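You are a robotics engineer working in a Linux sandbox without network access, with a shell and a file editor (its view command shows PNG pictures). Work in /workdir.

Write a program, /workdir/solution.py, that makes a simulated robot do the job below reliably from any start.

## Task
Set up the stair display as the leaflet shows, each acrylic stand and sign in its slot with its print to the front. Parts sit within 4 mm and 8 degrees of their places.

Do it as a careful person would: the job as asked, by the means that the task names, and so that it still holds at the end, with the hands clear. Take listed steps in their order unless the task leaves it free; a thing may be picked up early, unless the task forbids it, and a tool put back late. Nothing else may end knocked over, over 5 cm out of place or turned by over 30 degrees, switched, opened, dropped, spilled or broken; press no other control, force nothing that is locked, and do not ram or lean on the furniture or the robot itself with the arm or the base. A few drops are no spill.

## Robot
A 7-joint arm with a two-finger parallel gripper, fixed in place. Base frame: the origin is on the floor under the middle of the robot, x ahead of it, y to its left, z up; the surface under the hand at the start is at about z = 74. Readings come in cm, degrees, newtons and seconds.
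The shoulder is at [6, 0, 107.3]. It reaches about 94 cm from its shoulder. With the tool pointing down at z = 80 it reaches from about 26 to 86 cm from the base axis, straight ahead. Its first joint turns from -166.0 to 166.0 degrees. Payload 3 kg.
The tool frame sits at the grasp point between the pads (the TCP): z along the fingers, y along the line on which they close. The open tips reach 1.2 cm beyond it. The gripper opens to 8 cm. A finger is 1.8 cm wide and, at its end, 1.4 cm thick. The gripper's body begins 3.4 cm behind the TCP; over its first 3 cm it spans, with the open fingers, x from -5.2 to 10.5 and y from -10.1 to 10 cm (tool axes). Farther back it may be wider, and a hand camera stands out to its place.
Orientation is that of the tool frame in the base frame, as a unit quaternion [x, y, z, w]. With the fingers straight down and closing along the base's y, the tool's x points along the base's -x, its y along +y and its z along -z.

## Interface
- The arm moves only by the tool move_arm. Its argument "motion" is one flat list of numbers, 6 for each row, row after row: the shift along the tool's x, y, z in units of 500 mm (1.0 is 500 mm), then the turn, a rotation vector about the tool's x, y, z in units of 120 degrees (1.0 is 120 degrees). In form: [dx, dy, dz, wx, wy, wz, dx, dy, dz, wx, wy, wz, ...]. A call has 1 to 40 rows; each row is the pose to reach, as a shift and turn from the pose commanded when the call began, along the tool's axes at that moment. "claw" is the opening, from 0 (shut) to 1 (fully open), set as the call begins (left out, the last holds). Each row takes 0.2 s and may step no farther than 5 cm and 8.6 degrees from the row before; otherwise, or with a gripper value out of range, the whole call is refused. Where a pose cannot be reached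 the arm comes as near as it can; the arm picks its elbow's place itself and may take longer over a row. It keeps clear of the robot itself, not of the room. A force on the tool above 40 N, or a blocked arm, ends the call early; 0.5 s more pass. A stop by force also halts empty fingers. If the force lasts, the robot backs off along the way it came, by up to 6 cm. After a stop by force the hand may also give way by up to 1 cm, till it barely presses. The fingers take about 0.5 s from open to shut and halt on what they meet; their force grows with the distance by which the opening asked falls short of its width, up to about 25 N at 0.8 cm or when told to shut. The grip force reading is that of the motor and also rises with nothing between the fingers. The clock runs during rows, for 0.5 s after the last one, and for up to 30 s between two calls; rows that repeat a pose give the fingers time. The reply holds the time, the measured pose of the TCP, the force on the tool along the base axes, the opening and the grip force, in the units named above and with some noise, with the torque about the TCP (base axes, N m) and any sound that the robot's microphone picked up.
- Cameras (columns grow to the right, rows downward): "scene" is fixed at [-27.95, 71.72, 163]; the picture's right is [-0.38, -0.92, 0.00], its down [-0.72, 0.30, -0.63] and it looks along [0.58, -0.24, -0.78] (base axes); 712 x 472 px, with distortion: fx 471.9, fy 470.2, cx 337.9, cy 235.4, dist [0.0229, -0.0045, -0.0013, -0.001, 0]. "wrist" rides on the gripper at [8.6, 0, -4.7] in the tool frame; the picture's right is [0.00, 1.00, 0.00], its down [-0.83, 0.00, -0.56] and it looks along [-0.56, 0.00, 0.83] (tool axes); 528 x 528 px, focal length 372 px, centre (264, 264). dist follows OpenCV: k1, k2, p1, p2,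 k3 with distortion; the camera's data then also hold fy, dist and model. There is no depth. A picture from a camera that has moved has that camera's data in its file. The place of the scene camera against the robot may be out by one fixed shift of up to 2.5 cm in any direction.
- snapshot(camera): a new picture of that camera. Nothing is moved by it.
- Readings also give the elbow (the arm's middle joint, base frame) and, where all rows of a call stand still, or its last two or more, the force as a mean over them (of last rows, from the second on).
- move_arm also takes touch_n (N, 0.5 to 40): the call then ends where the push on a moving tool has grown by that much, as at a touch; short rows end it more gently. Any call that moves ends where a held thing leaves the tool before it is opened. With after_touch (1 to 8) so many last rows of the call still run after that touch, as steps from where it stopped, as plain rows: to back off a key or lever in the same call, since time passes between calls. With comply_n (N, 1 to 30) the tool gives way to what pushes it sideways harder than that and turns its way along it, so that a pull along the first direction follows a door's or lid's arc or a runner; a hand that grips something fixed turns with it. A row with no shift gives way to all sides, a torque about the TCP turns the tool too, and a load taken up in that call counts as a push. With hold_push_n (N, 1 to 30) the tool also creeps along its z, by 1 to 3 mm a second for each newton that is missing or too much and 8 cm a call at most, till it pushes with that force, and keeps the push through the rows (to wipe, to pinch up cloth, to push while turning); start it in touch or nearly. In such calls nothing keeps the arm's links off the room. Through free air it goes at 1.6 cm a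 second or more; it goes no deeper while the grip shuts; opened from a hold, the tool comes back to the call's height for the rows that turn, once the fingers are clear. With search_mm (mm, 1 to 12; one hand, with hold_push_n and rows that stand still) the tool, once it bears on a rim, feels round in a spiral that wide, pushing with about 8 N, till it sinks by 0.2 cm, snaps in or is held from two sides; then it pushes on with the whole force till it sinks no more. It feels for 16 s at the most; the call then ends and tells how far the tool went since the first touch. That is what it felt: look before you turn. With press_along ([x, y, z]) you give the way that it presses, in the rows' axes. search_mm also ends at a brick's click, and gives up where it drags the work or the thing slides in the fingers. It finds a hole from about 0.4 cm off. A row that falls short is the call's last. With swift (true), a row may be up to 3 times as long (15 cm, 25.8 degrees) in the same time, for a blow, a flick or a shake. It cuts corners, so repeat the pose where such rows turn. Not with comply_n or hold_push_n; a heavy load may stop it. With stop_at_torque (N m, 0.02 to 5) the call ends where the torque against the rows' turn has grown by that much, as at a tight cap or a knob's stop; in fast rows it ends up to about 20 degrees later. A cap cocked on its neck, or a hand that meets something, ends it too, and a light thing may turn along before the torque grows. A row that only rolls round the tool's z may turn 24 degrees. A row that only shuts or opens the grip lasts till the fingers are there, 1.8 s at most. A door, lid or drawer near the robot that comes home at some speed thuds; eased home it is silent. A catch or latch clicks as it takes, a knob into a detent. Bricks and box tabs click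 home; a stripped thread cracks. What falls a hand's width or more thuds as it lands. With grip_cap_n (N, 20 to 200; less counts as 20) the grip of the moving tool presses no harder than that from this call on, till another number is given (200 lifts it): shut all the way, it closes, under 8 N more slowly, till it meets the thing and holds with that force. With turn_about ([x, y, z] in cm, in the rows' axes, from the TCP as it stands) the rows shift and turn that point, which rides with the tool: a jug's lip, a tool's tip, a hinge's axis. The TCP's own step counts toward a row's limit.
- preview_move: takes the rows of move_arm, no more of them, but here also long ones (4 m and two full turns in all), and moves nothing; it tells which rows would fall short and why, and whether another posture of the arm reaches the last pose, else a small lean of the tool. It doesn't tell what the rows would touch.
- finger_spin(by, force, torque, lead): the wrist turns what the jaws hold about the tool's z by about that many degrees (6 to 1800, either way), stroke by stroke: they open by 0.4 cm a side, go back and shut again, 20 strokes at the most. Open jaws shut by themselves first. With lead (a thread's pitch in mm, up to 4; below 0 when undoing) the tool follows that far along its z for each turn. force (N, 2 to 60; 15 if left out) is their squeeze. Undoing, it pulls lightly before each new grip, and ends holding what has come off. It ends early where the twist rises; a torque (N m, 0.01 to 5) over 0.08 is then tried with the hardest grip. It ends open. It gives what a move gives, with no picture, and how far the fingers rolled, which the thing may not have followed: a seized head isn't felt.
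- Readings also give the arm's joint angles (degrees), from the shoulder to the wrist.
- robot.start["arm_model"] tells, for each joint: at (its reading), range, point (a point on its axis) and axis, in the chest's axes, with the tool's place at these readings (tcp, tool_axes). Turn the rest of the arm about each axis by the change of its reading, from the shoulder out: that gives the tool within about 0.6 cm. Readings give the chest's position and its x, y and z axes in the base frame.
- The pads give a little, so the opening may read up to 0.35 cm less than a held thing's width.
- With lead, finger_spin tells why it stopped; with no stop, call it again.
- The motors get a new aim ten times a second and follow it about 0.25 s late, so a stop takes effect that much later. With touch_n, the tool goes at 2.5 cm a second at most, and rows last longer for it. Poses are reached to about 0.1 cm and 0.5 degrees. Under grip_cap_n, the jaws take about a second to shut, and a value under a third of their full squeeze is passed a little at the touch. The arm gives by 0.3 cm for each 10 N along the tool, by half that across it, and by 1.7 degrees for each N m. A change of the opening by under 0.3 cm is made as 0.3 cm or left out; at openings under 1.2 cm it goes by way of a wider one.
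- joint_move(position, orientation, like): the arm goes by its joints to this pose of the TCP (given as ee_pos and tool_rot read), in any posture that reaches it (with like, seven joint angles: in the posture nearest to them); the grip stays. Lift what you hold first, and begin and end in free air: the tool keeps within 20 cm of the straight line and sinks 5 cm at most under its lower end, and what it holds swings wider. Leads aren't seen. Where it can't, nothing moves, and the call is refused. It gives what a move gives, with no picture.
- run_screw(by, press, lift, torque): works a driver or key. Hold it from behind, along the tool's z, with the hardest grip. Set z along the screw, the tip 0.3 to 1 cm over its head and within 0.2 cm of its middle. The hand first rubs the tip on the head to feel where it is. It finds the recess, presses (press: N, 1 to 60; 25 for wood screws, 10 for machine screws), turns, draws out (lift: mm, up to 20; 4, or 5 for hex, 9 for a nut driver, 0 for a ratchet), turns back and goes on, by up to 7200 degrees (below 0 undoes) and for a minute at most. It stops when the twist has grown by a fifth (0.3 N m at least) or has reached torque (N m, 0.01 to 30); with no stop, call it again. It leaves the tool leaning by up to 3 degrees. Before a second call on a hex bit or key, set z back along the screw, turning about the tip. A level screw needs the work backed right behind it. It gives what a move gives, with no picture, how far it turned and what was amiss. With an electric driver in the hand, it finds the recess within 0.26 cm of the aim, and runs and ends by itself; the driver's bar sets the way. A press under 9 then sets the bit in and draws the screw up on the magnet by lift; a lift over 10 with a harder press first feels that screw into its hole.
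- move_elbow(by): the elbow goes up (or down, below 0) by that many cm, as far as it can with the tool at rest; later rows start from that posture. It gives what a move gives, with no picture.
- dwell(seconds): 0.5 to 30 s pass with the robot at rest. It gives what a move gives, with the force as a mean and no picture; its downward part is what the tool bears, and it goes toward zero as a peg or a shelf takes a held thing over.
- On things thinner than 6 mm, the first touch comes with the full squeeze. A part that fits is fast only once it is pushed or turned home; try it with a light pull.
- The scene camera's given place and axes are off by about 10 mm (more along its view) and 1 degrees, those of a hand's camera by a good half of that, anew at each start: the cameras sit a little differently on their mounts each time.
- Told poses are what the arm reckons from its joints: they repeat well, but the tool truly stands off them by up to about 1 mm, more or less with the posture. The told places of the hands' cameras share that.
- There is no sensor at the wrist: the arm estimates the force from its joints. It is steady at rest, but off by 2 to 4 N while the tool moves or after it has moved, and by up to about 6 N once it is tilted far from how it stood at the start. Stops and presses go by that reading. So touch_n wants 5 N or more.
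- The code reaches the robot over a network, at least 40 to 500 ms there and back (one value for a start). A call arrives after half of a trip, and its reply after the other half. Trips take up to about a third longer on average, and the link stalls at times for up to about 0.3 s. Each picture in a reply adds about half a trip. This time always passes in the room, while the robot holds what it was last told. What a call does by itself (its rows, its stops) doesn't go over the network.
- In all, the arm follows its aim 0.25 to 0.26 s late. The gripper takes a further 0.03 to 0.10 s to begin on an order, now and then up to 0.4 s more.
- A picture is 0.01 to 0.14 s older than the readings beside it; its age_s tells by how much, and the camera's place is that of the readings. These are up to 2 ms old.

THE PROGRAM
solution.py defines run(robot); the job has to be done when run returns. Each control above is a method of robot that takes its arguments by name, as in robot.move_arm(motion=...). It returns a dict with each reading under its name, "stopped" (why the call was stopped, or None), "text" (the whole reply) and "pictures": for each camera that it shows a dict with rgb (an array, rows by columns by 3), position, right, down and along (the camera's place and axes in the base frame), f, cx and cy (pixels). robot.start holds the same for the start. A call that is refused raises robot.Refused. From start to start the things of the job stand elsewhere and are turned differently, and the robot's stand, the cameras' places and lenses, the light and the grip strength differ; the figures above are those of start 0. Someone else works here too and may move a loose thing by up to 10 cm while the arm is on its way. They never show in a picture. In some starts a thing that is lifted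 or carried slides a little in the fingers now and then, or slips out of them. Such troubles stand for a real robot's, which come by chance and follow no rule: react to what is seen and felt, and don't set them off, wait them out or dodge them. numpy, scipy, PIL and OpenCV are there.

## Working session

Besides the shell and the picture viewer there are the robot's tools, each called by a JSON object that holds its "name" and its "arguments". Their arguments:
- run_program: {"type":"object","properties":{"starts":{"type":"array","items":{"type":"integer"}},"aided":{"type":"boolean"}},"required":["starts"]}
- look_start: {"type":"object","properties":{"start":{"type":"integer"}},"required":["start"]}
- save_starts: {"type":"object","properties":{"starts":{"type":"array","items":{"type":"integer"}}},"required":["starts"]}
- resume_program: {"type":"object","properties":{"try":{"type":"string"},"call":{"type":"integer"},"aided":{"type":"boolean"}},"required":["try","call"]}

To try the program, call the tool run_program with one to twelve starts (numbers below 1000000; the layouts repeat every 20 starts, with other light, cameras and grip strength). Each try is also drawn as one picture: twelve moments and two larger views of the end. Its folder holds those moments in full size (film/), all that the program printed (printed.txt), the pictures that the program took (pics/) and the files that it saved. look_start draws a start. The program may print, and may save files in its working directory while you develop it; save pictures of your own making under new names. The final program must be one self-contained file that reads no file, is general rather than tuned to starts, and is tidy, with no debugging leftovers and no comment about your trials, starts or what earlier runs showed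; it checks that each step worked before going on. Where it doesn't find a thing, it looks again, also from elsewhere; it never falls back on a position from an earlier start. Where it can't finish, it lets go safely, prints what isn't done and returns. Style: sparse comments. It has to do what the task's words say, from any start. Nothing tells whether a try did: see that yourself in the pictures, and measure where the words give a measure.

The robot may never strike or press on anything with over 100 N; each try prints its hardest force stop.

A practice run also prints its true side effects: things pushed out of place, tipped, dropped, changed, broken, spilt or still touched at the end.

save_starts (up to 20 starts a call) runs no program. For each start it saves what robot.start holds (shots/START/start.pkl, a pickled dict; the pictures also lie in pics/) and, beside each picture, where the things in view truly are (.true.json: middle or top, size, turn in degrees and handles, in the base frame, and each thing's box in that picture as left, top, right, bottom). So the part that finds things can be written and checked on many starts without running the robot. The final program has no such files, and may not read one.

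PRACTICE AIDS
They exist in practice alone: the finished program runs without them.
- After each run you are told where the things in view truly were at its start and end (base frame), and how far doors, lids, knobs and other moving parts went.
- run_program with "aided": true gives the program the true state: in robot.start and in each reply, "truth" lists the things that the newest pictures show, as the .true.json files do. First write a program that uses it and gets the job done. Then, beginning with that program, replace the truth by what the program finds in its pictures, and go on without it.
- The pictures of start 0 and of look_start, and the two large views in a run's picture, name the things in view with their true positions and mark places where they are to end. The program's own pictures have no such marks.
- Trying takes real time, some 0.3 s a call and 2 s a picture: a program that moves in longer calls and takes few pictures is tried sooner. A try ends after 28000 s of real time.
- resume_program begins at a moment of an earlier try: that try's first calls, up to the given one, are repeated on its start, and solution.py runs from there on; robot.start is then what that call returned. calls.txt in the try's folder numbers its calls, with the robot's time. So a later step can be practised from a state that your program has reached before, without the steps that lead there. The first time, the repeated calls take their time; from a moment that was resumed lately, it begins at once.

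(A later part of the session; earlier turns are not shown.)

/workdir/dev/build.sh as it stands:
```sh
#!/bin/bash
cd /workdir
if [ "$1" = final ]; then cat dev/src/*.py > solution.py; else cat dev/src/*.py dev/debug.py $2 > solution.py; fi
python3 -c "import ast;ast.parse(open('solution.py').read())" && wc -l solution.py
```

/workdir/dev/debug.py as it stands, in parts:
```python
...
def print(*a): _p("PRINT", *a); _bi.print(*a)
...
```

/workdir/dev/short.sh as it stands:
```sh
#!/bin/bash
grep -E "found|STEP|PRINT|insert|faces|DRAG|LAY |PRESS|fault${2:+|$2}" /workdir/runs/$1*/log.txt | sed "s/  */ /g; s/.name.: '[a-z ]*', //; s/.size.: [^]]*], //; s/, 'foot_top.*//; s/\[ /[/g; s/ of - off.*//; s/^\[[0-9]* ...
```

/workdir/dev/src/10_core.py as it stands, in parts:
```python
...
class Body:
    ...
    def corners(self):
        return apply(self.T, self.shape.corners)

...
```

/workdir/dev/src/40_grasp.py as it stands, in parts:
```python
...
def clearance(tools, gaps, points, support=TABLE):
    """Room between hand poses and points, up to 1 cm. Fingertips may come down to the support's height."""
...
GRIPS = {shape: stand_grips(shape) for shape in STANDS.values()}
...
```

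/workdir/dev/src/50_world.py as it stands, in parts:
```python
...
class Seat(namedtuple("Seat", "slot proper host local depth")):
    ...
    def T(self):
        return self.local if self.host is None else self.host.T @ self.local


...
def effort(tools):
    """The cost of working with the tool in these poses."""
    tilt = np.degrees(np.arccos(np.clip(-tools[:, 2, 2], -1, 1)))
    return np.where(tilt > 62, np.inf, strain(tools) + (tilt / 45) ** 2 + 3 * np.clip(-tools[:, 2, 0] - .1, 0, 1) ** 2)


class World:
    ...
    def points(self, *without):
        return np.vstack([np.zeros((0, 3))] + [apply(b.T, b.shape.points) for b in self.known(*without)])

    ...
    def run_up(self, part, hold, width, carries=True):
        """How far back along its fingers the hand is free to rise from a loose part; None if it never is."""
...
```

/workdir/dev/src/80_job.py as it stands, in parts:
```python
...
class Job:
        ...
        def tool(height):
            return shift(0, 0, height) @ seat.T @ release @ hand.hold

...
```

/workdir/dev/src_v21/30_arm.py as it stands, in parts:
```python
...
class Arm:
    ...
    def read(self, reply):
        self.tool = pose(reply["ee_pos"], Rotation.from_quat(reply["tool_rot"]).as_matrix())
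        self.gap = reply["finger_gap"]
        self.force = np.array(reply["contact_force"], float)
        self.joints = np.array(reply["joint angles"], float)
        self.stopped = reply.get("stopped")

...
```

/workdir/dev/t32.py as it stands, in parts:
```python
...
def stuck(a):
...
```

View /workdir/v/a.png

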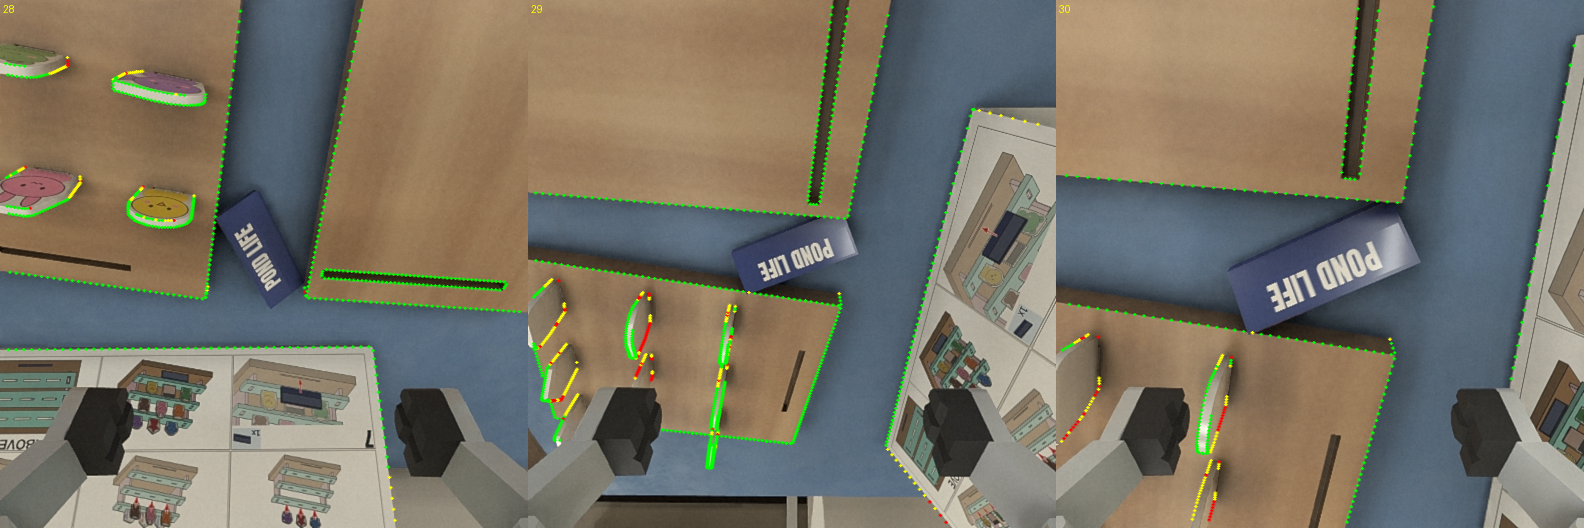

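```bash
cd /workdir && cat > dev/t36.py <<'E'
exec(open('/workdir/dev/t32.py').read())
w,part=stuck(sys.argv[1])
print(part.T.round(2), part.corners.round(1)[:, 2].min(), part.corners[:,2].max())
grips=GRIPS[part.shape]; tools=part.T@np.array([g.tool for g in grips])
e=effort(tools); print('effort ok',np.isfinite(e).sum())
idx=np.flatnonzero(np.isfinite(e)); pts=w.points(part)
room=clearance(tools[idx],[max(1.3,grips[i].width+.55) for i in idx],pts,part.corners[:,2].min())
o=np.argsort(-room)[:25]
for k in o:
    i=idx[k]; g=grips[i]; T=tools[i]
    print(i,round(room[k],2),'w',round(g.width,2),'tcp',g.tool[:3,3].round(1),T[:3,3].round(1),'z',T[:3,2].round(2),'y',T[:3,1].round(2),'e',e[i].round(1), w.run_up(part,g.tool,g.width) if room[k]>.1 else '-')
E
python3 dev/t36.py 030_start756:32:plate
```

```text
[[-9.100e-01  3.700e-01 -1.900e-01  7.027e+01]
 [-4.200e-01 -7.900e-01  4.500e-01  4.390e+00]
 [ 2.000e-02  4.900e-01  8.700e-01  7.427e+01]
 [ 0.000e+00  0.000e+00  0.000e+00  1.000e+00]] 74.1 76.53371187201867
effort ok 308
1161 0.0 w 4.03 tcp [0.  2.1 0.8] [70.9  3.1 76. ] z [ 0.14 -0.34 -0.93] y [-0.39  0.84 -0.36] e 0.2 -
1172 0.0 w 3.98 tcp [0.  1.9 0.5] [70.9  3.1 75.6] z [ 0.28 -0.65 -0.7 ] y [ 0.3  -0.63  0.71] e 1.0 -
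1171 0.0 w 3.98 tcp [-0.5  1.8  0.7] [71.3  3.5 75.8] z [-0.13 -0.77 -0.63] y [-0.3   0.63 -0.71] e 1.3 -
1170 0.0 w 3.98 tcp [-0.5  1.8  0.7] [71.3  3.5 75.8] z [-0.13 -0.77 -0.63] y [ 0.3  -0.63  0.71] e 1.4 -
1169 0.0 w 4.03 tcp [0.5 1.9 1. ] [70.3  3.2 76.1] z [ 0.6  -0.33 -0.73] y [-0.34  0.72 -0.6 ] e 1.2 -
1168 0.0 w 4.03 tcp [0.5 1.9 1. ] [70.3  3.2 76.1] z [ 0.6  -0.33 -0.73] y [ 0.34 -0.72  0.6 ] e 1.0 -
1167 0.0 w 4.03 tcp [0.  1.9 0.8] [70.8  3.2 75.9] z [ 0.24 -0.56 -0.8 ] y [-0.34  0.72 -0.6 ] e 0.7 -
1166 0.0 w 4.03 tcp [0.  1.9 0.8] [70.8  3.2 75.9] z [ 0.24 -0.56 -0.8 ] y [ 0.34 -0.72  0.6 ] e 0.7 -
1165 0.0 w 4.03 tcp [-0.5  1.9  1. ] [71.2  3.6 76. ] z [-0.17 -0.68 -0.71] y [-0.34  0.72 -0.6 ] e 1.0 -
1164 0.0 w 4.03 tcp [-0.5  1.9  1. ] [71.2  3.6 76. ] z [-0.17 -0.68 -0.71] y [ 0.34 -0.72  0.6 ] e 1.2 -
1173 0.0 w 3.98 tcp [0.  1.9 0.5] [70.9  3.1 75.6] z [ 0.28 -0.65 -0.7 ] y [-0.3   0.63 -0.71] e 1.0 -
1160 0.0 w 4.03 tcp [0.  2.1 0.8] [70.9  3.1 76. ] z [ 0.14 -0.34 -0.93] y [ 0.39 -0.84  0.36] e 0.2 -
1159 0.0 w 4.03 tcp [-0.5  2.1  1. ] [71.3  3.4 76.2] z [-0.26 -0.48 -0.84] y [-0.39  0.84 -0.36] e 0.5 -
1158 0.0 w 4.03 tcp [-0.5  2.1  1. ] [71.3  3.4 76.2] z [-0.26 -0.48 -0.84] y [ 0.39 -0.84  0.36] e 0.8 -
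1155 0.0 w 3.98 tcp [0.  2.1 0.5] [71.   2.9 75.7] z [ 0.08 -0.22 -0.97] y [-0.41  0.88 -0.23] e 0.1 -
1154 0.0 w 3.98 tcp [0.  2.1 0.5] [71.   2.9 75.7] z [ 0.08 -0.22 -0.97] y [ 0.41 -0.88  0.23] e 0.1 -
1153 0.0 w 3.98 tcp [-0.5  2.2  0.7] [71.4  3.2 76. ] z [-0.31 -0.37 -0.87] y [-0.41  0.88 -0.23] e 0.4 -
1152 0.0 w 3.98 tcp [-0.5  2.2  0.7] [71.4  3.2 76. ] z [-0.31 -0.37 -0.87] y [ 0.41 -0.88  0.23] e 0.7 -
1149 0.0 w 3.86 tcp [0.  2.1 0.2] [71.   2.8 75.5] z [ 0.02 -0.09 -1.  ] y [-0.42  0.9  -0.09] e 0.0 -
1148 0.0 w 3.86 tcp [0.  2.1 0.2] [71.   2.8 75.5] z [ 0.02 -0.09 -1.  ] y [ 0.42 -0.9   0.09] e 0.2 -
1184 0.0 w 3.71 tcp [0.  2.  0.1] [71.   2.9 75.3] z [ 0.35 -0.79 -0.51] y [ 0.23 -0.46  0.86] e 1.7 -
1243 0.0 w 4 tcp [4.2 2.  1.3] [66.9  1.6 76.4] z [-0.21 -0.58 -0.78] y [-0.37  0.79 -0.49] e 0.7 -
1242 0.0 w 4 tcp [4.2 2.  1.3] [66.9  1.6 76.4] z [-0.21 -0.58 -0.78] y [ 0.37 -0.79  0.49] e 1.0 -
1241 0.0 w 4 tcp [4.1 2.  1.3] [67.   1.7 76.5] z [-0.37 -0.61 -0.7 ] y [-0.37  0.79 -0.49] e 1.0 -
1240 0.0 w 4 tcp [4.1 2.  1.3] [67.   1.7 76.5] z [-0.37 -0.61 -0.7 ] y [ 0.37 -0.79  0.49] e 1.5 -
```

```bash
cd /workdir && cp -r dev/src dev/src_v22 && dev/build.sh && cat dev/debug.py | head -80
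```

```text
2125 solution.py


# ---- development only
import pickle as _pk, time as _tm, traceback as _tb, builtins as _bi
_log = open("log.txt", "w", buffering=1); _shots = []; _state = {"clock": 0, "calls": 0, "truth": None}
def _p(*a): _bi.print(f"[{_state['calls']} {_state['clock']:.0f}s p{len(_shots)}]", *a, file=_log)
def print(*a): _p("PRINT", *a); _bi.print(*a)
def _f(T): return f"{T[:3,3].round(2)} {np.degrees(rotvec(T)).round(1)}"
def _wrap(cls, name, post=None, pre=None):
    old = getattr(cls, name)
    def new(self, *a, **k):
        if pre: pre(self, *a, **k)
        r = old(self, *a, **k)
        if post: post(self, r, *a, **k)
        return r
    setattr(cls, name, new)
class _Robot:
    def __init__(s, r): s.r = r; s.start = r.start; s.Refused = r.Refused
    def __getattr__(s, n):
        def call(**k):
            o = getattr(s.r, n)(**k); _state["calls"] += 1; _state["clock"] = o.get("clock", _state["clock"])
            if n == "snapshot": _state["truth"] = o.get("truth"); _state["pic"] = o["pictures"]
            if n == "preview_move" and "fall short" in o["text"]: _p("preview", o["text"][:260])
            if "hold_push_n" in k: _p("  push", o["ee_pos"], o["contact_force"])
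            if o.get("stopped") or "heard" in o.get("text", ""): _p("  stop:", (o.get("stopped") or "")[:60], [l for l in o["text"].split("\n") if "heard" in l], o.get("ee_pos"), o.get("contact_force"), o.get("finger_gap"))
            return o
        return call
def _snap(self, v):
    w = self.world
    _shots.append(dict(pic=_state["pic"]["wrist"], mount=self.mount, balance=self.balance, tool=v.tool, gap=self.arm.gap, truth=_state["truth"], call=_state["calls"],
        poses=[b.T for b in w.bodies], held=w.bodies.index(self.held) if self.held else None,
        seats=[(p.seat.slot, p.seat.proper, p.seat.local) if p.seat else None for p in w.parts]))
    if not _state["truth"] is None and self.held:
        t = min([t for t in _state["truth"] if self.held.name.split()[-1] in t["name"]] or [None], key=lambda t: t and np.linalg.norm(t["centre"] - self.held.middle))
        if t: _p("  held truth-est", (t["centre"] - self.held.middle).round(2), "tilt", t["tilt"])
_wrap(Hand, "snap", _snap)
_fit = least_move
def least_move(bodies, views, others, frame, *a):
    r = _fit(bodies, views, others, frame, *a)
    if _state.get("quiet", 0) == 0: _p(f"  fit {bodies[0].name}+{len(bodies)-1} v{len(views)} q{r.quality:.2f}/{r.first:.2f} n{r.count}", _f(inv(frame) @ r.move @ frame))
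    return r
def _quiet(cls, name):
    old = getattr(cls, name)
    def new(*a, **k):
        _state["quiet"] = _state.get("quiet", 0) + 1
        try: return old(*a, **k)
        finally: _state["quiet"] -= 1
    setattr(cls, name, new)
for _n in ("survey", "detect", "pose_from"): _quiet(Finder, _n)
_wrap(Finder, "survey", lambda s, r: _p("survey mount", _f(s.hand.mount), "base", _f(s.world.base.T), "bare", len(s.world.bare), [p.seat.slot[1] for p in s.world.stands]))
_wrap(Finder, "detect", lambda s, r, b, *a, **k: _p("detect", b.name, r and _f(b.T)))
_wrap(Finder, "pose_from", lambda s, r, b, *a, **k: _p("pose_from", b.name, r[0] is not None and _f(r[0] @ shift(*b.shape.middle)), round(r[1], 2)))
def _step(s, st):
    g = GRIPS[st.part.shape][st.grip]; A, B = st.part.T @ st.take @ g.tool, st.seat.T @ st.release @ g.tool
    _p(f"STEP {st.part.name} c{st.cost:.1f} w{g.width:.1f} tcp{g.tool[:3,3].round(1)} tilt{np.degrees(np.arccos(min(1,-A[2,2]))):.0f}/{np.degrees(np.arccos(min(1,-B[2,2]))):.0f} -> {st.seat.slot} {st.seat.proper} rel{st.release[1,3]:.1f}/{np.degrees(rotvec(st.release)[0]):.0f} up{st.run_up} {'rough' * g.rough}")
_wrap(Job, "pick", lambda s, r, st: _p("  picked gap", s.arm.gap, "q", s.arm.joints.round()), _step)
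_wrap(Job, "insert", lambda s, r, goal, beyond: _p("  insert", r < .3, "left", round(r, 2), "of", "-", "off", (inv(goal) @ s.arm.tool)[:2, 3].round(2), s.arm.force))
_wrap(Job, "fault", lambda s, r, p, v: r and _p("  fault", p.name, r))
_wrap(Job, "press", None, lambda s, p: _p("PRESS", p.name))
_wrap(Job, "drag", lambda s, r, p: _p("DRAG", p.name, r))
_wrap(Job, "lay", lambda s, r, T: _p("LAY done"), lambda s, T: _p("LAY", _f(T)))
_wrap(World, "blockers", lambda s, r, p: _p("BLOCKERS", p.name, [b.name for b in r]))
_wrap(Job, "inspect", None, lambda s: _p("INSPECT"))
_wrap(Finder, "search", lambda s, r, p, *a: _p("found", p.name, _f(p.T @ shift(*p.shape.middle)), p.seat and p.seat.slot, [t for t in _state["truth"] or [] if p.name.split()[-1] in t["name"] and np.linalg.norm(t["centre"] - p.middle) < 8]), lambda s, p, c, *a: _p("SEARCH", p.name, np.round(c, 1)))
_run = run
def run(robot):
    t = _tm.time()
    try: _run(_Robot(robot))
    except Exception: _p(_tb.format_exc()); _bi.print(_tb.format_exc()[-600:])
    for s in _shots: s["pic"] = dict(s["pic"], rgb=cv2.imencode(".png", s["pic"]["rgb"])[1])
    _pk.dump(_shots, open("shots.pkl", "wb")); _p("real", round(_tm.time() - t), "cpu", round(_tm.process_time()))
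_wrap(Finder, "see_faces", lambda s, r, b, v, o: _p("  faces", b.name, len(v), [round(float(print_side(b, [u], o)), 1) for u in r]))
```

{"name": "run_program", "arguments": {"starts": [800,801,802,803,804,805,806,807,808,809]}}

```text
start 800: the program ran to its end; ended at 581 s after 298 calls; force stops 0; side effects: none; picture: runs/031_start800/film.png
truly, at the start (base frame, cm): display base middle [46.6, 53.7, 75.1], turned 36.0 degrees; stepped side panel middle [35.7, 77.5, 80.6], turned -34.0 degrees; stepped side panel middle [39.1, 82.4, 80.6], turned -34.0 degrees; slotted shelf middle [7.8, 62.7, 74.5], turned -44.0 degrees; slotted shelf middle [15.3, 64.1, 74.5], turned -45.0 degrees; slotted shelf middle [22.1, 72.1, 74.5], turned -32.0 degrees; frog acrylic stand middle [58.6, 21.8, 77.9], turned -46.0 degrees; price sign middle [69.5, 21.2, 77.7], turned -46.0 degrees; bird acrylic stand middle [58.5, 32.7, 77.7], turned -46.0 degrees; cat acrylic stand middle [58.7, 10.8, 78.0], turned -46.0 degrees; rabbit acrylic stand middle [64.0, 27.0, 78.3], turned -46.0 degrees; bear acrylic stand middle [47.6, 22.4, 77.9], turned -46.0 degrees; cloud acrylic stand middle [64.1, 16.0, 77.7], turned -46.0 degrees; star acrylic stand middle [53.2, 16.6, 78.0], turned -46.0 degrees; fish acrylic stand middle [53.1, 27.5, 77.7], turned -46.0 degrees; name plate middle [69.3, 32.0, 77.0], turned -46.0 degrees
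truly, at the end (base frame, cm): display base middle [46.6, 53.7, 75.1], turned 36.0 degrees; stepped side panel middle [37.2, 48.2, 80.4], turned 126.0 degrees; stepped side panel middle [54.6, 61.0, 80.4], turned 126.0 degrees; slotted shelf middle [46.1, 54.5, 81.9], turned -144.0 degrees; slotted shelf middle [42.9, 58.6, 85.5], turned 36.0 degrees; slotted shelf middle [49.1, 50.3, 78.3], turned 36.0 degrees; frog acrylic stand middle [44.0, 46.5, 80.6], turned 36.0 degrees; price sign middle [49.1, 50.2, 80.5], turned 37.0 degrees; bird acrylic stand middle [54.3, 54.1, 80.5], turned 36.0 degrees; cat acrylic stand middle [40.9, 50.7, 84.4], turned 36.0 degrees; rabbit acrylic stand middle [46.1, 54.5, 84.7], turned 36.0 degrees; bear acrylic stand middle [51.2, 58.3, 84.2], turned 36.0 degrees; cloud acrylic stand middle [37.7, 54.8, 87.7], turned 36.0 degrees; star acrylic stand middle [42.9, 58.6, 88.0], turned 36.0 degrees; fish acrylic stand middle [48.1, 62.4, 87.7], turned 36.0 degrees; name plate middle [51.6, 46.9, 76.8], turned 36.0 degrees
The display is set up.

start 801: the program ran to its end; ended at 4353 s after 2247 calls; force stops 1, the hardest at 42 N; side effects: none; picture: runs/031_start801/film.png
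truly, at the start (base frame, cm): display base middle [29.7, 47.8, 75.1], turned -140.0 degrees; stepped side panel middle [28.5, 81.0, 80.6], turned -51.0 degrees; stepped side panel middle [33.1, 84.8, 80.6], turned -51.0 degrees; slotted shelf middle [-0.5, 61.3, 74.5], turned -36.0 degrees; slotted shelf middle [8.3, 64.1, 74.5], turned -45.0 degrees; slotted shelf middle [15.7, 73.7, 74.5], turned -46.0 degrees; frog acrylic stand middle [52.6, 22.4, 77.9], turned -28.0 degrees; price sign middle [63.2, 25.2, 77.7], turned -28.0 degrees; bird acrylic stand middle [49.1, 32.8, 77.7], turned -28.0 degrees; cat acrylic stand middle [56.1, 12.0, 78.0], turned -28.0 degrees; rabbit acrylic stand middle [56.2, 29.0, 78.3], turned -28.0 degrees; bear acrylic stand middle [42.0, 19.6, 77.9], turned -28.0 degrees; cloud acrylic stand middle [59.7, 18.6, 77.7], turned -28.0 degrees; star acrylic stand middle [49.1, 15.8, 78.0], turned -28.0 degrees; fish acrylic stand middle [45.6, 26.2, 77.7], turned -28.0 degrees; name plate middle [59.6, 35.4, 77.0], turned -28.0 degrees
truly, at the end (base frame, cm): display base middle [30.2, 48.4, 75.1], turned -142.0 degrees; stepped side panel middle [39.5, 54.0, 80.4], turned -52.0 degrees; stepped side panel middle [22.4, 40.8, 80.4], turned -52.0 degrees; slotted shelf middle [23.1, 49.0, 78.5], turned -143.0 degrees; slotted shelf middle [30.9, 47.6, 81.9], turned -142.0 degrees; slotted shelf middle [34.1, 43.5, 85.5], turned -142.0 degrees; frog acrylic stand middle [32.3, 61.5, 76.4], turned -169.0 degrees; price sign middle [31.3, 54.7, 80.0], turned 38.0 degrees; bird acrylic stand middle [42.1, 19.6, 77.7], turned 152.0 degrees; cat acrylic stand middle [36.0, 51.5, 84.4], turned -142.0 degrees; rabbit acrylic stand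 middle [30.9, 47.6, 84.7], turned -142.0 degrees; bear acrylic stand middle [25.9, 43.7, 84.2], turned -142.0 degrees; cloud acrylic stand middle [39.1, 47.5, 87.7], turned -142.0 degrees; star acrylic stand middle [34.1, 43.5, 88.0], turned -142.0 degrees; fish acrylic stand middle [29.0, 39.6, 87.7], turned -142.0 degrees; name plate middle [25.0, 55.1, 76.8], turned -142.0 degrees
frog: it did not stay in its slot
frog: no way to grip it
bird: it does not go in
bird: it does not go in
bird: it does not go in
bird: it does not go in
bird: it does not go in
bird: it does not go in
bird: it does not go in
bird: it does not go in
bird: it does not go in
bird: it does not go in
bird: it does not go in
bird: it does not go in
bird: it does not go in
bird: it does not go in
bird: it does not go in
bird: it does not go in
price: it did not stay in its slot
price: it did not stay in its slot
price: it did not stay in its slot
price: it did not stay in its slot
price: it did not stay in its slot
price: it did not stay in its slot
price: it did not stay in its slot
price: it did not stay in its slot
price: it did not stay in its slot
frog: no way to grip it
frog: it did not stay in its slot
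frog: it did not stay in its slot
frog: it did not stay in its slot
frog: the grip missed
shelf: it did not stay in its slot
shelf: no way to grip it
shelf: no way to grip it
shelf: no way to grip it
shelf: no way to grip it
Not in place: shelf, frog, bird, price

start 802: the program ran to its end; ended at 870 s after 505 calls; force stops 0; side effects: none; picture: runs/031_start802/film.png
truly, at the start (base frame, cm): display base middle [61.3, 16.9, 75.1], turned -39.0 degrees; stepped side panel middle [68.4, 53.8, 80.6], turned -89.0 degrees; stepped side panel middle [74.4, 54.0, 80.6], turned -89.0 degrees; slotted shelf middle [42.4, 50.7, 74.5], turned -86.0 degrees; slotted shelf middle [50.1, 56.0, 74.5], turned -86.0 degrees; slotted shelf middle [62.4, 49.5, 74.5], turned -90.0 degrees; frog acrylic stand middle [59.4, -16.4, 77.9], turned -86.0 degrees; price sign middle [67.5, -23.7, 77.7], turned -86.0 degrees; bird acrylic stand middle [66.2, -7.8, 77.7], turned -86.0 degrees; cat acrylic stand middle [52.5, -24.9, 78.0], turned -86.0 degrees; rabbit acrylic stand middle [66.9, -15.8, 78.3], turned -86.0 degrees; bear acrylic stand middle [51.3, -9.0, 77.9], turned -86.0 degrees; cloud acrylic stand middle [60.0, -24.3, 77.7], turned -86.0 degrees; star acrylic stand middle [51.9, -16.9, 78.0], turned -86.0 degrees; fish acrylic stand middle [58.8, -8.4, 77.7], turned -86.0 degrees; name plate middle [74.1, -15.2, 77.0], turned -86.0 degrees
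truly, at the end (base frame, cm): display base middle [61.3, 16.9, 75.1], turned -39.0 degrees; stepped side panel middle [53.7, 24.6, 80.4], turned 51.0 degrees; stepped side panel middle [70.5, 11.0, 80.4], turned 51.0 degrees; slotted shelf middle [58.7, 13.5, 78.3], turned 141.0 degrees; slotted shelf middle [62.0, 17.6, 81.9], turned 141.0 degrees; slotted shelf middle [65.2, 21.7, 85.5], turned -39.0 degrees; frog acrylic stand middle [53.8, 17.5, 80.6], turned -39.0 degrees; price sign middle [58.7, 13.5, 80.5], turned -39.0 degrees; bird acrylic stand middle [63.7, 9.5, 80.5], turned -39.0 degrees; cat acrylic stand middle [56.9, 21.7, 84.4], turned -39.0 degrees; rabbit acrylic stand middle [61.9, 17.6, 84.7], turned -39.0 degrees; bear acrylic stand middle [66.9, 13.6, 84.2], turned -39.0 degrees; cloud acrylic stand middle [60.2, 25.7, 87.7], turned -39.0 degrees; star acrylic stand middle [65.2, 21.7, 88.0], turned -39.0 degrees; fish acrylic stand middle [70.3, 17.6, 87.7], turned -39.0 degrees; name plate middle [56.0, 10.3, 76.8], turned -39.0 degrees
star: it does not go in
it does not go in
it does not go in
it does not go in
star: it has been moved
it did not stay in its slot
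star: it did not stay in its slot
The display is set up.

start 803: the program ran to its end; ended at 561 s after 294 calls; force stops 0; side effects: none; picture: runs/031_start803/film.png
truly, at the start (base frame, cm): display base middle [48.6, 52.9, 75.1], turned 142.0 degrees; stepped side panel middle [33.4, 83.2, 80.6], turned -63.0 degrees; stepped side panel middle [38.7, 86.0, 80.6], turned -63.0 degrees; slotted shelf middle [9.1, 65.0, 74.5], turned -49.0 degrees; slotted shelf middle [20.0, 67.0, 74.5], turned -51.0 degrees; slotted shelf middle [21.4, 76.5, 74.5], turned -43.0 degrees; frog acrylic stand middle [69.4, 26.0, 77.9], turned -47.0 degrees; price sign middle [80.3, 25.3, 77.7], turned -47.0 degrees; bird acrylic stand middle [69.3, 36.9, 77.7], turned -47.0 degrees; cat acrylic stand middle [69.4, 15.0, 78.0], turned -47.0 degrees; rabbit acrylic stand middle [74.8, 31.1, 78.3], turned -47.0 degrees; bear acrylic stand middle [58.4, 26.6, 77.9], turned -47.0 degrees; cloud acrylic stand middle [74.8, 20.2, 77.7], turned -47.0 degrees; star acrylic stand middle [63.9, 20.8, 78.0], turned -47.0 degrees; fish acrylic stand middle [63.9, 31.8, 77.7], turned -47.0 degrees; name plate middle [80.1, 36.2, 77.0], turned -47.0 degrees
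truly, at the end (base frame, cm): display base middle [48.6, 52.9, 75.1], turned 142.0 degrees; stepped side panel middle [56.4, 45.3, 80.4], turned -128.0 degrees; stepped side panel middle [39.4, 58.6, 80.4], turned -128.0 degrees; slotted shelf middle [51.2, 56.1, 78.3], turned 142.0 degrees; slotted shelf middle [48.0, 52.1, 81.9], turned 142.0 degrees; slotted shelf middle [44.8, 48.1, 85.5], turned -38.0 degrees; frog acrylic stand middle [56.3, 52.2, 80.6], turned 142.0 degrees; price sign middle [51.3, 56.1, 80.5], turned 142.0 degrees; bird acrylic stand middle [46.2, 60.1, 80.5], turned 142.0 degrees; cat acrylic stand middle [53.0, 48.2, 84.4], turned 142.0 degrees; rabbit acrylic stand middle [48.0, 52.2, 84.7], turned 142.0 degrees; bear acrylic stand middle [43.0, 56.1, 84.2], turned 142.0 degrees; cloud acrylic stand middle [49.9, 44.1, 87.7], turned 141.0 degrees; star acrylic stand middle [44.8, 48.1, 88.0], turned 142.0 degrees; fish acrylic stand middle [39.7, 52.1, 87.7], turned 142.0 degrees; name plate middle [53.8, 59.6, 76.8], turned 142.0 degrees
The display is set up.

start 804: the program ran to its end; ended at 505 s after 295 calls; force stops 0; side effects: none; picture: runs/031_start804/film.png
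truly, at the start (base frame, cm): display base middle [63.7, 25.6, 75.1], turned 0.0 degrees; stepped side panel middle [74.5, 50.1, 80.6], turned -76.0 degrees; stepped side panel middle [80.3, 51.5, 80.6], turned -76.0 degrees; slotted shelf middle [42.7, 59.5, 74.5], turned -93.0 degrees; slotted shelf middle [51.1, 53.0, 74.5], turned -88.0 degrees; slotted shelf middle [59.6, 59.5, 74.5], turned -84.0 degrees; frog acrylic stand middle [56.3, -10.6, 77.9], turned -81.0 degrees; price sign middle [64.9, -17.3, 77.7], turned -81.0 degrees; bird acrylic stand middle [62.5, -1.5, 77.7], turned -81.0 degrees; cat acrylic stand middle [50.1, -19.6, 78.0], turned -81.0 degrees; rabbit acrylic stand middle [63.7, -9.4, 78.3], turned -81.0 degrees; bear acrylic stand middle [47.7, -3.8, 77.9], turned -81.0 degrees; cloud acrylic stand middle [57.5, -18.5, 77.7], turned -81.0 degrees; star acrylic stand middle [48.9, -11.7, 78.0], turned -81.0 degrees; fish acrylic stand middle [55.1, -2.7, 77.7], turned -81.0 degrees; name plate middle [70.9, -8.3, 77.0], turned -81.0 degrees
truly, at the end (base frame, cm): display base middle [63.7, 25.6, 75.1], turned 0.0 degrees; stepped side panel middle [52.9, 26.9, 80.4], turned 90.0 degrees; stepped side panel middle [74.5, 26.7, 80.4], turned 90.0 degrees; slotted shelf middle [63.7, 21.4, 78.3], turned 180.0 degrees; slotted shelf middle [63.7, 26.5, 81.9], turned 180.0 degrees; slotted shelf middle [63.7, 31.7, 85.5], turned 0.0 degrees; frog acrylic stand middle [57.3, 21.5, 80.6], turned 0.0 degrees; price sign middle [63.7, 21.4, 80.5], turned 0.0 degrees; bird acrylic stand middle [70.1, 21.4, 80.5], turned 0.0 degrees; cat acrylic stand middle [57.3, 26.6, 84.4], turned -1.0 degrees; rabbit acrylic stand middle [63.7,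 26.6, 84.7], turned 0.0 degrees; bear acrylic stand middle [70.1, 26.5, 84.2], turned 0.0 degrees; cloud acrylic stand middle [57.3, 31.8, 87.7], turned 0.0 degrees; star acrylic stand middle [63.7, 31.7, 88.0], turned 0.0 degrees; fish acrylic stand middle [70.2, 31.7, 87.7], turned 0.0 degrees; name plate middle [63.6, 17.1, 76.8], turned 0.0 degrees
The display is set up.

start 805: the program ran to its end; ended at 1078 s after 585 calls; force stops 0; side effects: none; picture: runs/031_start805/film.png
truly, at the start (base frame, cm): display base middle [36.1, 46.1, 75.1], turned 35.0 degrees; stepped side panel middle [25.3, 71.3, 80.6], turned -30.0 degrees; stepped side panel middle [28.3, 76.5, 80.6], turned -30.0 degrees; slotted shelf middle [2.4, 57.6, 74.5], turned -40.0 degrees; slotted shelf middle [10.2, 60.0, 74.5], turned -45.0 degrees; slotted shelf middle [17.3, 65.4, 74.5], turned -51.0 degrees; frog acrylic stand middle [59.0, 20.0, 77.9], turned -58.0 degrees; price sign middle [69.6, 17.2, 77.7], turned -58.0 degrees; bird acrylic stand middle [61.1, 30.7, 77.7], turned -58.0 degrees; cat acrylic stand middle [56.9, 9.2, 78.0], turned -58.0 degrees; rabbit acrylic stand middle [65.4, 24.0, 78.3], turned -58.0 degrees; bear acrylic stand middle [48.4, 22.8, 77.9], turned -58.0 degrees; cloud acrylic stand middle [63.3, 13.2, 77.7], turned -58.0 degrees; star acrylic stand middle [52.7, 16.0, 78.0], turned -58.0 degrees; fish acrylic stand middle [54.8, 26.7, 77.7], turned -58.0 degrees; name plate middle [71.6, 27.8, 77.0], turned -58.0 degrees
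truly, at the end (base frame, cm): display base middle [36.1, 46.1, 75.1], turned 35.0 degrees; stepped side panel middle [44.4, 53.2, 80.4], turned 125.0 degrees; stepped side panel middle [26.5, 41.0, 80.4], turned 125.0 degrees; slotted shelf middle [38.5, 42.6, 78.3], turned -145.0 degrees; slotted shelf middle [35.5, 46.9, 81.9], turned -145.0 degrees; slotted shelf middle [32.6, 51.2, 85.5], turned -146.0 degrees; frog acrylic stand middle [33.2, 39.0, 80.6], turned 34.0 degrees; price sign middle [38.4, 42.6, 80.5], turned 35.0 degrees; bird acrylic stand middle [43.7, 46.2, 80.5], turned 35.0 degrees; cat acrylic stand middle [30.3, 43.3, 84.4], turned 35.0 degrees; rabbit acrylic stand middle [35.5, 46.9, 84.7], turned 35.0 degrees; bear acrylic stand middle [40.7, 50.5, 84.2], turned 35.0 degrees; cloud acrylic stand middle [27.3, 47.5, 87.7], turned 35.0 degrees; star acrylic stand middle [32.5, 51.2, 88.0], turned 35.0 degrees; fish acrylic stand middle [37.9, 54.8, 87.7], turned 35.0 degrees; name plate middle [40.9, 39.1, 76.8], turned 35.0 degrees
shelf: the shelf slipped out of the fingers
star: it does not go in
it does not go in
rabbit: the rabbit slipped out of the fingers
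rabbit: it does not go in
The display is set up.

start 806: the program ran to its end; ended at 504 s after 289 calls; force stops 0; side effects: none; picture: runs/031_start806/film.png
truly, at the start (base frame, cm): display base middle [60.1, 17.8, 75.1], turned -43.0 degrees; stepped side panel middle [71.5, 53.8, 80.6], turned -93.0 degrees; stepped side panel middle [77.5, 53.5, 80.6], turned -93.0 degrees; slotted shelf middle [47.5, 54.1, 74.5], turned -89.0 degrees; slotted shelf middle [56.7, 54.0, 74.5], turned -90.0 degrees; slotted shelf middle [64.1, 53.9, 74.5], turned -93.0 degrees; frog acrylic stand middle [63.6, -13.7, 77.9], turned -84.0 degrees; price sign middle [71.9, -20.9, 77.7], turned -84.0 degrees; bird acrylic stand middle [70.2, -5.0, 77.7], turned -84.0 degrees; cat acrylic stand middle [56.9, -22.4, 78.0], turned -84.0 degrees; rabbit acrylic stand middle [71.0, -12.9, 78.3], turned -84.0 degrees; bear acrylic stand middle [55.3, -6.5, 77.9], turned -84.0 degrees; cloud acrylic stand middle [64.4, -21.7, 77.7], turned -84.0 degrees; star acrylic stand middle [56.1, -14.5, 78.0], turned -84.0 degrees; fish acrylic stand middle [62.8, -5.8, 77.7], turned -84.0 degrees; name plate middle [78.3, -12.2, 77.0], turned -84.0 degrees
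truly, at the end (base frame, cm): display base middle [60.1, 17.8, 75.1], turned -43.0 degrees; stepped side panel middle [52.9, 25.9, 80.4], turned 48.0 degrees; stepped side panel middle [68.8, 11.3, 80.4], turned 47.0 degrees; slotted shelf middle [57.2, 14.7, 78.3], turned 137.0 degrees; slotted shelf middle [60.6, 18.5, 81.9], turned 137.0 degrees; slotted shelf middle [64.2, 22.3, 85.5], turned 137.0 degrees; frog acrylic stand middle [52.5, 19.0, 80.6], turned -43.0 degrees; price sign middle [57.2, 14.7, 80.5], turned -43.0 degrees; bird acrylic stand middle [61.9, 10.4, 80.5], turned -42.0 degrees; cat acrylic stand middle [55.9, 22.8, 84.4], turned -43.0 degrees; rabbit acrylic stand middle [60.6, 18.5, 84.7], turned -42.0 degrees; bear acrylic stand middle [65.3, 14.2, 84.2], turned -42.0 degrees; cloud acrylic stand middle [59.4, 26.7, 87.7], turned -43.0 degrees; star acrylic stand middle [64.1, 22.3, 88.0], turned -42.0 degrees; fish acrylic stand middle [68.9, 17.9, 87.7], turned -43.0 degrees; name plate middle [54.3, 11.5, 76.8], turned -43.0 degrees
The display is set up.

start 807: the program ran to its end; ended at 581 s after 299 calls; force stops 0; side effects: none; picture: runs/031_start807/film.png
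truly, at the start (base frame, cm): display base middle [39.3, 46.8, 75.1], turned 66.0 degrees; stepped side panel middle [29.0, 80.6, 80.6], turned -54.0 degrees; stepped side panel middle [33.8, 84.2, 80.6], turned -54.0 degrees; slotted shelf middle [6.0, 59.6, 74.5], turned -54.0 degrees; slotted shelf middle [8.0, 70.4, 74.5], turned 140.0 degrees; slotted shelf middle [18.7, 77.4, 74.5], turned -40.0 degrees; frog acrylic stand middle [63.7, 28.5, 77.9], turned -50.0 degrees; price sign middle [74.6, 27.2, 77.7], turned -50.0 degrees; bird acrylic stand middle [64.3, 39.5, 77.7], turned -50.0 degrees; cat acrylic stand middle [63.0, 17.6, 78.0], turned -50.0 degrees; rabbit acrylic stand middle [69.4, 33.3, 78.3], turned -50.0 degrees; bear acrylic stand middle [52.8, 29.9, 77.9], turned -50.0 degrees; cloud acrylic stand middle [68.8, 22.4, 77.7], turned -50.0 degrees; star acrylic stand middle [57.9, 23.8, 78.0], turned -50.0 degrees; fish acrylic stand middle [58.6, 34.7, 77.7], turned -50.0 degrees; name plate middle [75.1, 38.0, 77.0], turned -50.0 degrees
truly, at the end (base frame, cm): display base middle [39.3, 46.8, 75.1], turned 66.0 degrees; stepped side panel middle [33.9, 37.5, 80.4], turned 156.0 degrees; stepped side panel middle [42.7, 57.2, 80.4], turned 156.0 degrees; slotted shelf middle [38.5, 47.2, 81.9], turned -114.0 degrees; slotted shelf middle [43.2, 45.1, 78.3], turned 66.0 degrees; slotted shelf middle [33.8, 49.4, 85.5], turned 66.0 degrees; frog acrylic stand middle [40.6, 39.3, 80.6], turned 66.0 degrees; price sign middle [43.2, 45.2, 80.5], turned 66.0 degrees; bird acrylic stand middle [45.9, 51.0, 80.5], turned 66.0 degrees; cat acrylic stand middle [35.9, 41.3, 84.4], turned 66.0 degrees; rabbit acrylic stand middle [38.5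, 47.2, 84.7], turned 66.0 degrees; bear acrylic stand middle [41.1, 53.1, 84.2], turned 66.0 degrees; cloud acrylic stand middle [31.2, 43.5, 87.7], turned 66.0 degrees; star acrylic stand middle [33.8, 49.4, 88.0], turned 66.0 degrees; fish acrylic stand middle [36.4, 55.2, 87.7], turned 66.0 degrees; name plate middle [47.1, 43.4, 76.8], turned 66.0 degrees
The display is set up.

start 808: the program ran to its end; ended at 487 s after 294 calls; force stops 0; side effects: none; picture: runs/031_start808/film.png
truly, at the start (base frame, cm): display base middle [38.2, 42.2, 75.1], turned -121.0 degrees; stepped side panel middle [28.4, 70.1, 80.6], turned -41.0 degrees; stepped side panel middle [32.4, 74.6, 80.6], turned -41.0 degrees; slotted shelf middle [1.9, 57.5, 74.5], turned -44.0 degrees; slotted shelf middle [7.8, 62.3, 74.5], turned -46.0 degrees; slotted shelf middle [18.5, 63.2, 74.5], turned -37.0 degrees; frog acrylic stand middle [62.6, 20.6, 77.9], turned -72.0 degrees; price sign middle [72.2, 15.3, 77.7], turned -72.0 degrees; bird acrylic stand middle [67.4, 30.5, 77.7], turned -72.0 degrees; cat acrylic stand middle [57.9, 10.8, 78.0], turned -72.0 degrees; rabbit acrylic stand middle [69.8, 22.9, 78.3], turned -72.0 degrees; bear acrylic stand middle [53.0, 26.0, 77.9], turned -72.0 degrees; cloud acrylic stand middle [65.0, 13.0, 77.7], turned -72.0 degrees; star acrylic stand middle [55.5, 18.4, 78.0], turned -72.0 degrees; fish acrylic stand middle [60.2, 28.2, 77.7], turned -72.0 degrees; name plate middle [76.7, 25.1, 77.0], turned -72.0 degrees
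truly, at the end (base frame, cm): display base middle [38.2, 42.2, 75.1], turned -121.0 degrees; stepped side panel middle [44.7, 50.9, 80.4], turned -31.0 degrees; stepped side panel middle [33.6, 32.3, 80.4], turned -31.0 degrees; slotted shelf middle [43.4, 39.1, 85.5], turned -121.0 degrees; slotted shelf middle [39.0, 41.7, 81.9], turned -121.0 degrees; slotted shelf middle [34.5, 44.3, 78.3], turned -121.0 degrees; frog acrylic stand middle [37.8, 49.8, 80.6], turned -121.0 degrees; price sign middle [34.5, 44.3, 80.5], turned -121.0 degrees; bird acrylic stand middle [31.3, 38.9, 80.5], turned -121.0 degrees; cat acrylic stand middle [42.2, 47.2, 84.4], turned -121.0 degrees; rabbit acrylic stand middle [39.0, 41.8, 84.7], turned -121.0 degrees; bear acrylic stand middle [35.7, 36.3, 84.2], turned -121.0 degrees; cloud acrylic stand middle [46.7, 44.6, 87.7], turned -121.0 degrees; star acrylic stand middle [43.4, 39.1, 88.0], turned -121.0 degrees; fish acrylic stand middle [40.1, 33.6, 87.7], turned -121.0 degrees; name plate middle [30.9, 46.6, 76.8], turned -121.0 degrees
The display is set up.

start 809: the program ran to its end; ended at 507 s after 282 calls; force stops 0; side effects: none; picture: runs/031_start809/film.png
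truly, at the start (base frame, cm): display base middle [56.1, 21.5, 75.1], turned -87.0 degrees; stepped side panel middle [70.2, 54.2, 80.6], turned -84.0 degrees; stepped side panel middle [76.2, 54.8, 80.6], turned -84.0 degrees; slotted shelf middle [44.2, 52.1, 74.5], turned -91.0 degrees; slotted shelf middle [51.7, 56.0, 74.5], turned -86.0 degrees; slotted shelf middle [61.1, 50.8, 74.5], turned -100.0 degrees; frog acrylic stand middle [59.7, -7.1, 77.9], turned -88.0 degrees; price sign middle [67.4, -14.8, 77.7], turned -88.0 degrees; bird acrylic stand middle [66.9, 1.1, 77.7], turned -88.0 degrees; cat acrylic stand middle [52.4, -15.4, 78.0], turned -88.0 degrees; rabbit acrylic stand middle [67.2, -6.8, 78.3], turned -88.0 degrees; bear acrylic stand middle [51.9, 0.6, 77.9], turned -88.0 degrees; cloud acrylic stand middle [59.9, -15.1, 77.7], turned -88.0 degrees; star acrylic stand middle [52.2, -7.3, 78.0], turned -88.0 degrees; fish acrylic stand middle [59.4, 0.9, 77.7], turned -88.0 degrees; name plate middle [74.5, -6.6, 77.0], turned -88.0 degrees
truly, at the end (base frame, cm): display base middle [56.1, 21.5, 75.1], turned -87.0 degrees; stepped side panel middle [56.7, 32.3, 80.4], turned 3.0 degrees; stepped side panel middle [57.9, 10.8, 80.4], turned 3.0 degrees; slotted shelf middle [51.9, 21.3, 78.3], turned -87.0 degrees; slotted shelf middle [57.1, 21.5, 81.9], turned -87.0 degrees; slotted shelf middle [62.3, 21.8, 85.5], turned -87.0 degrees; frog acrylic stand middle [51.5, 27.7, 80.6], turned -86.0 degrees; price sign middle [51.9, 21.3, 80.5], turned -87.0 degrees; bird acrylic stand middle [52.2, 14.9, 80.5], turned -87.0 degrees; cat acrylic stand middle [56.8, 27.9, 84.4], turned -87.0 degrees; rabbit acrylic stand middle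 [57.1, 21.5, 84.7], turned -87.0 degrees; bear acrylic stand middle [57.4, 15.1, 84.2], turned -87.0 degrees; cloud acrylic stand middle [62.0, 28.2, 87.7], turned -87.0 degrees; star acrylic stand middle [62.3, 21.8, 88.0], turned -87.0 degrees; fish acrylic stand middle [62.6, 15.3, 87.7], turned -87.0 degrees; name plate middle [47.6, 21.1, 76.8], turned -87.0 degrees
The display is set up.
```

```bash
cd /workdir && ls -la runs/031_start801 | head -20; dev/short.sh 031_start801 | head -70
```

```text
total 224136
drwxr-xr-x   4 agent agent      4096 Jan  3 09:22 .
drwxr-xr-x 110 agent agent      4096 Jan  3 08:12 ..
-rw-r--r--   1 agent agent     50172 Jan  1  1970 calls.txt
drwxr-xr-x   2 agent agent      4096 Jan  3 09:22 film
-rw-r--r--   1 agent agent   1538815 Jan  1  1970 film.png
-rw-r--r--   1 agent agent    134754 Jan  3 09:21 log.txt
drwxr-xr-x   2 agent agent     36864 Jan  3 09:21 pics
-rw-r--r--   1 agent agent      1079 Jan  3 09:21 printed.txt
-rw-r--r--   1 agent agent 227613789 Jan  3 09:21 shots.pkl
-rw-r--r--   1 agent agent    108499 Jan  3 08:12 solution.py
p10] STEP side panel c0.6 w5.2 tcp[5.2 9.8 -0.1] tilt10/10 -> (groove, -1) True rel0.2/0 up0 
p12] insert True left 0.06
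p14] STEP side panel c2.7 w5.2 tcp[5.2 9.8 -0.2] tilt27/27 -> (groove, 1) True rel0.2/0 up0 
p16] insert True left 0.13
p18] STEP shelf c0.1 w4.4 tcp[0.1 0. 0.5] tilt12/12 -> (step, 0) True rel0.0/0 up0 
p23] insert True left 0.0
p24] STEP shelf c0.1 w4.4 tcp[0.1 0. 0.5] tilt12/12 -> (step, 1) True rel0.0/0 up0 
p33] insert True left 0.02
p34] STEP shelf c0.5 w4.4 tcp[0.1 0. 0.5] tilt12/12 -> (step, 2) True rel0.0/0 up0 
p36] insert True left -0.05
p37] STEP cloud c0.0 w0.5 tcp[0. 4.4 0. ] tilt0/0 -> (shelf, 2, 0) True rel0.0/0 up0 
p39] insert True left 0.04
p40] STEP star c0.3 w0.5 tcp[0. 5. 0.] tilt0/0 -> (shelf, 2, 1) True rel0.0/0 up0 
p43] insert True left 0.09
p44] STEP fish c0.2 w0.5 tcp[0. 4.4 0. ] tilt0/0 -> (shelf, 2, 2) True rel0.0/0 up0 
p47] insert True left 0.08
p48] STEP cat c1.6 w0.5 tcp[-1.1 5.5 0. ] tilt30/30 -> (shelf, 1, 0) True rel0.0/0 up0 
p51] insert True left 0.03
p52] STEP rabbit c1.9 w0.5 tcp[-0.7 6.2 0. ] tilt15/15 -> (shelf, 1, 1) True rel0.4/0 up0 
p55] insert True left 0.03
p56] STEP bear c3.0 w0.5 tcp[0. 5.6 0. ] tilt0/0 -> (shelf, 1, 2) True rel0.4/0 up0 
p59] insert True left 0.06
p60] STEP frog c2.4 w4.1 tcp[0. 3.5 -0.1] tilt35/35 -> (shelf, 0, 0) True rel0.0/0 up0 
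p63] insert True left -0.15
p64] fault frog lost
p65] fault frog lost
p74] faces frog 2 [0.0, 0.0, 0.0, 1.0, 0.0, 1.0]
p74] found frog [33.58 56.44 79.33] [-1.1 -99.7 -74.8] None []
p74] PRINT frog: it did not stay in its slot
p74] PRINT frog: no way to grip it
p74] STEP bird c2.6 w4.1 tcp[0. 3.6 -0.1] tilt35/35 -> (shelf, 0, 2) True rel0.0/0 up0 
p77] insert False left 1.45
p77] insert False left 1.48
p77] insert False left 1.48
p77] insert False left 1.45
p77] insert False left 1.48
p77] insert False left 1.47
p77] PRINT bird: it does not go in
p78] insert True left -0.01
p80] STEP bird c3.1 w4.1 tcp[0. 4. 1.3] tilt40/40 -> (shelf, 0, 2) True rel0.0/0 up0 
p83] insert False left 1.49
p83] insert False left 1.48
p83] insert False left 1.51
p83] insert False left 1.47
p83] insert False left 1.49
p83] insert False left 1.49
p83] PRINT bird: it does not go in
p84] insert True left 0.04
p86] STEP bird c3.5 w4.1 tcp[0. 3.9 0.1] tilt24/24 -> (shelf, 0, 2) True rel0.0/0 up0 
p92] insert False left 1.48
p92] insert False left 1.47
p92] insert False left 1.49
p92] insert False left 1.45
p92] insert False left 1.47
p92] insert False left 1.5
p92] PRINT bird: it does not go in
p93] insert True left -0.03
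p95] STEP bird c3.9 w4.1 tcp[0. 3.9 0. ] tilt8/8 -> (shelf, 0, 2) True rel0.0/0 up0 
p98] insert False left 1.45
p98] insert False left 1.45
p98] insert False left 1.47
p98] insert False left 1.44
p98] insert False left 1.45
p98] insert False left 1.45
p98] PRINT bird: it does not go in
p99] insert True left -0.0
p101] STEP bird c4.5 w4.1 tcp[0. 3.7 1.3] tilt55/55 -> (shelf, 0, 2) True rel0.0/0 up0 
p104] insert False left 1.43
p104] insert False left 1.44
p104] insert False left 1.45
```

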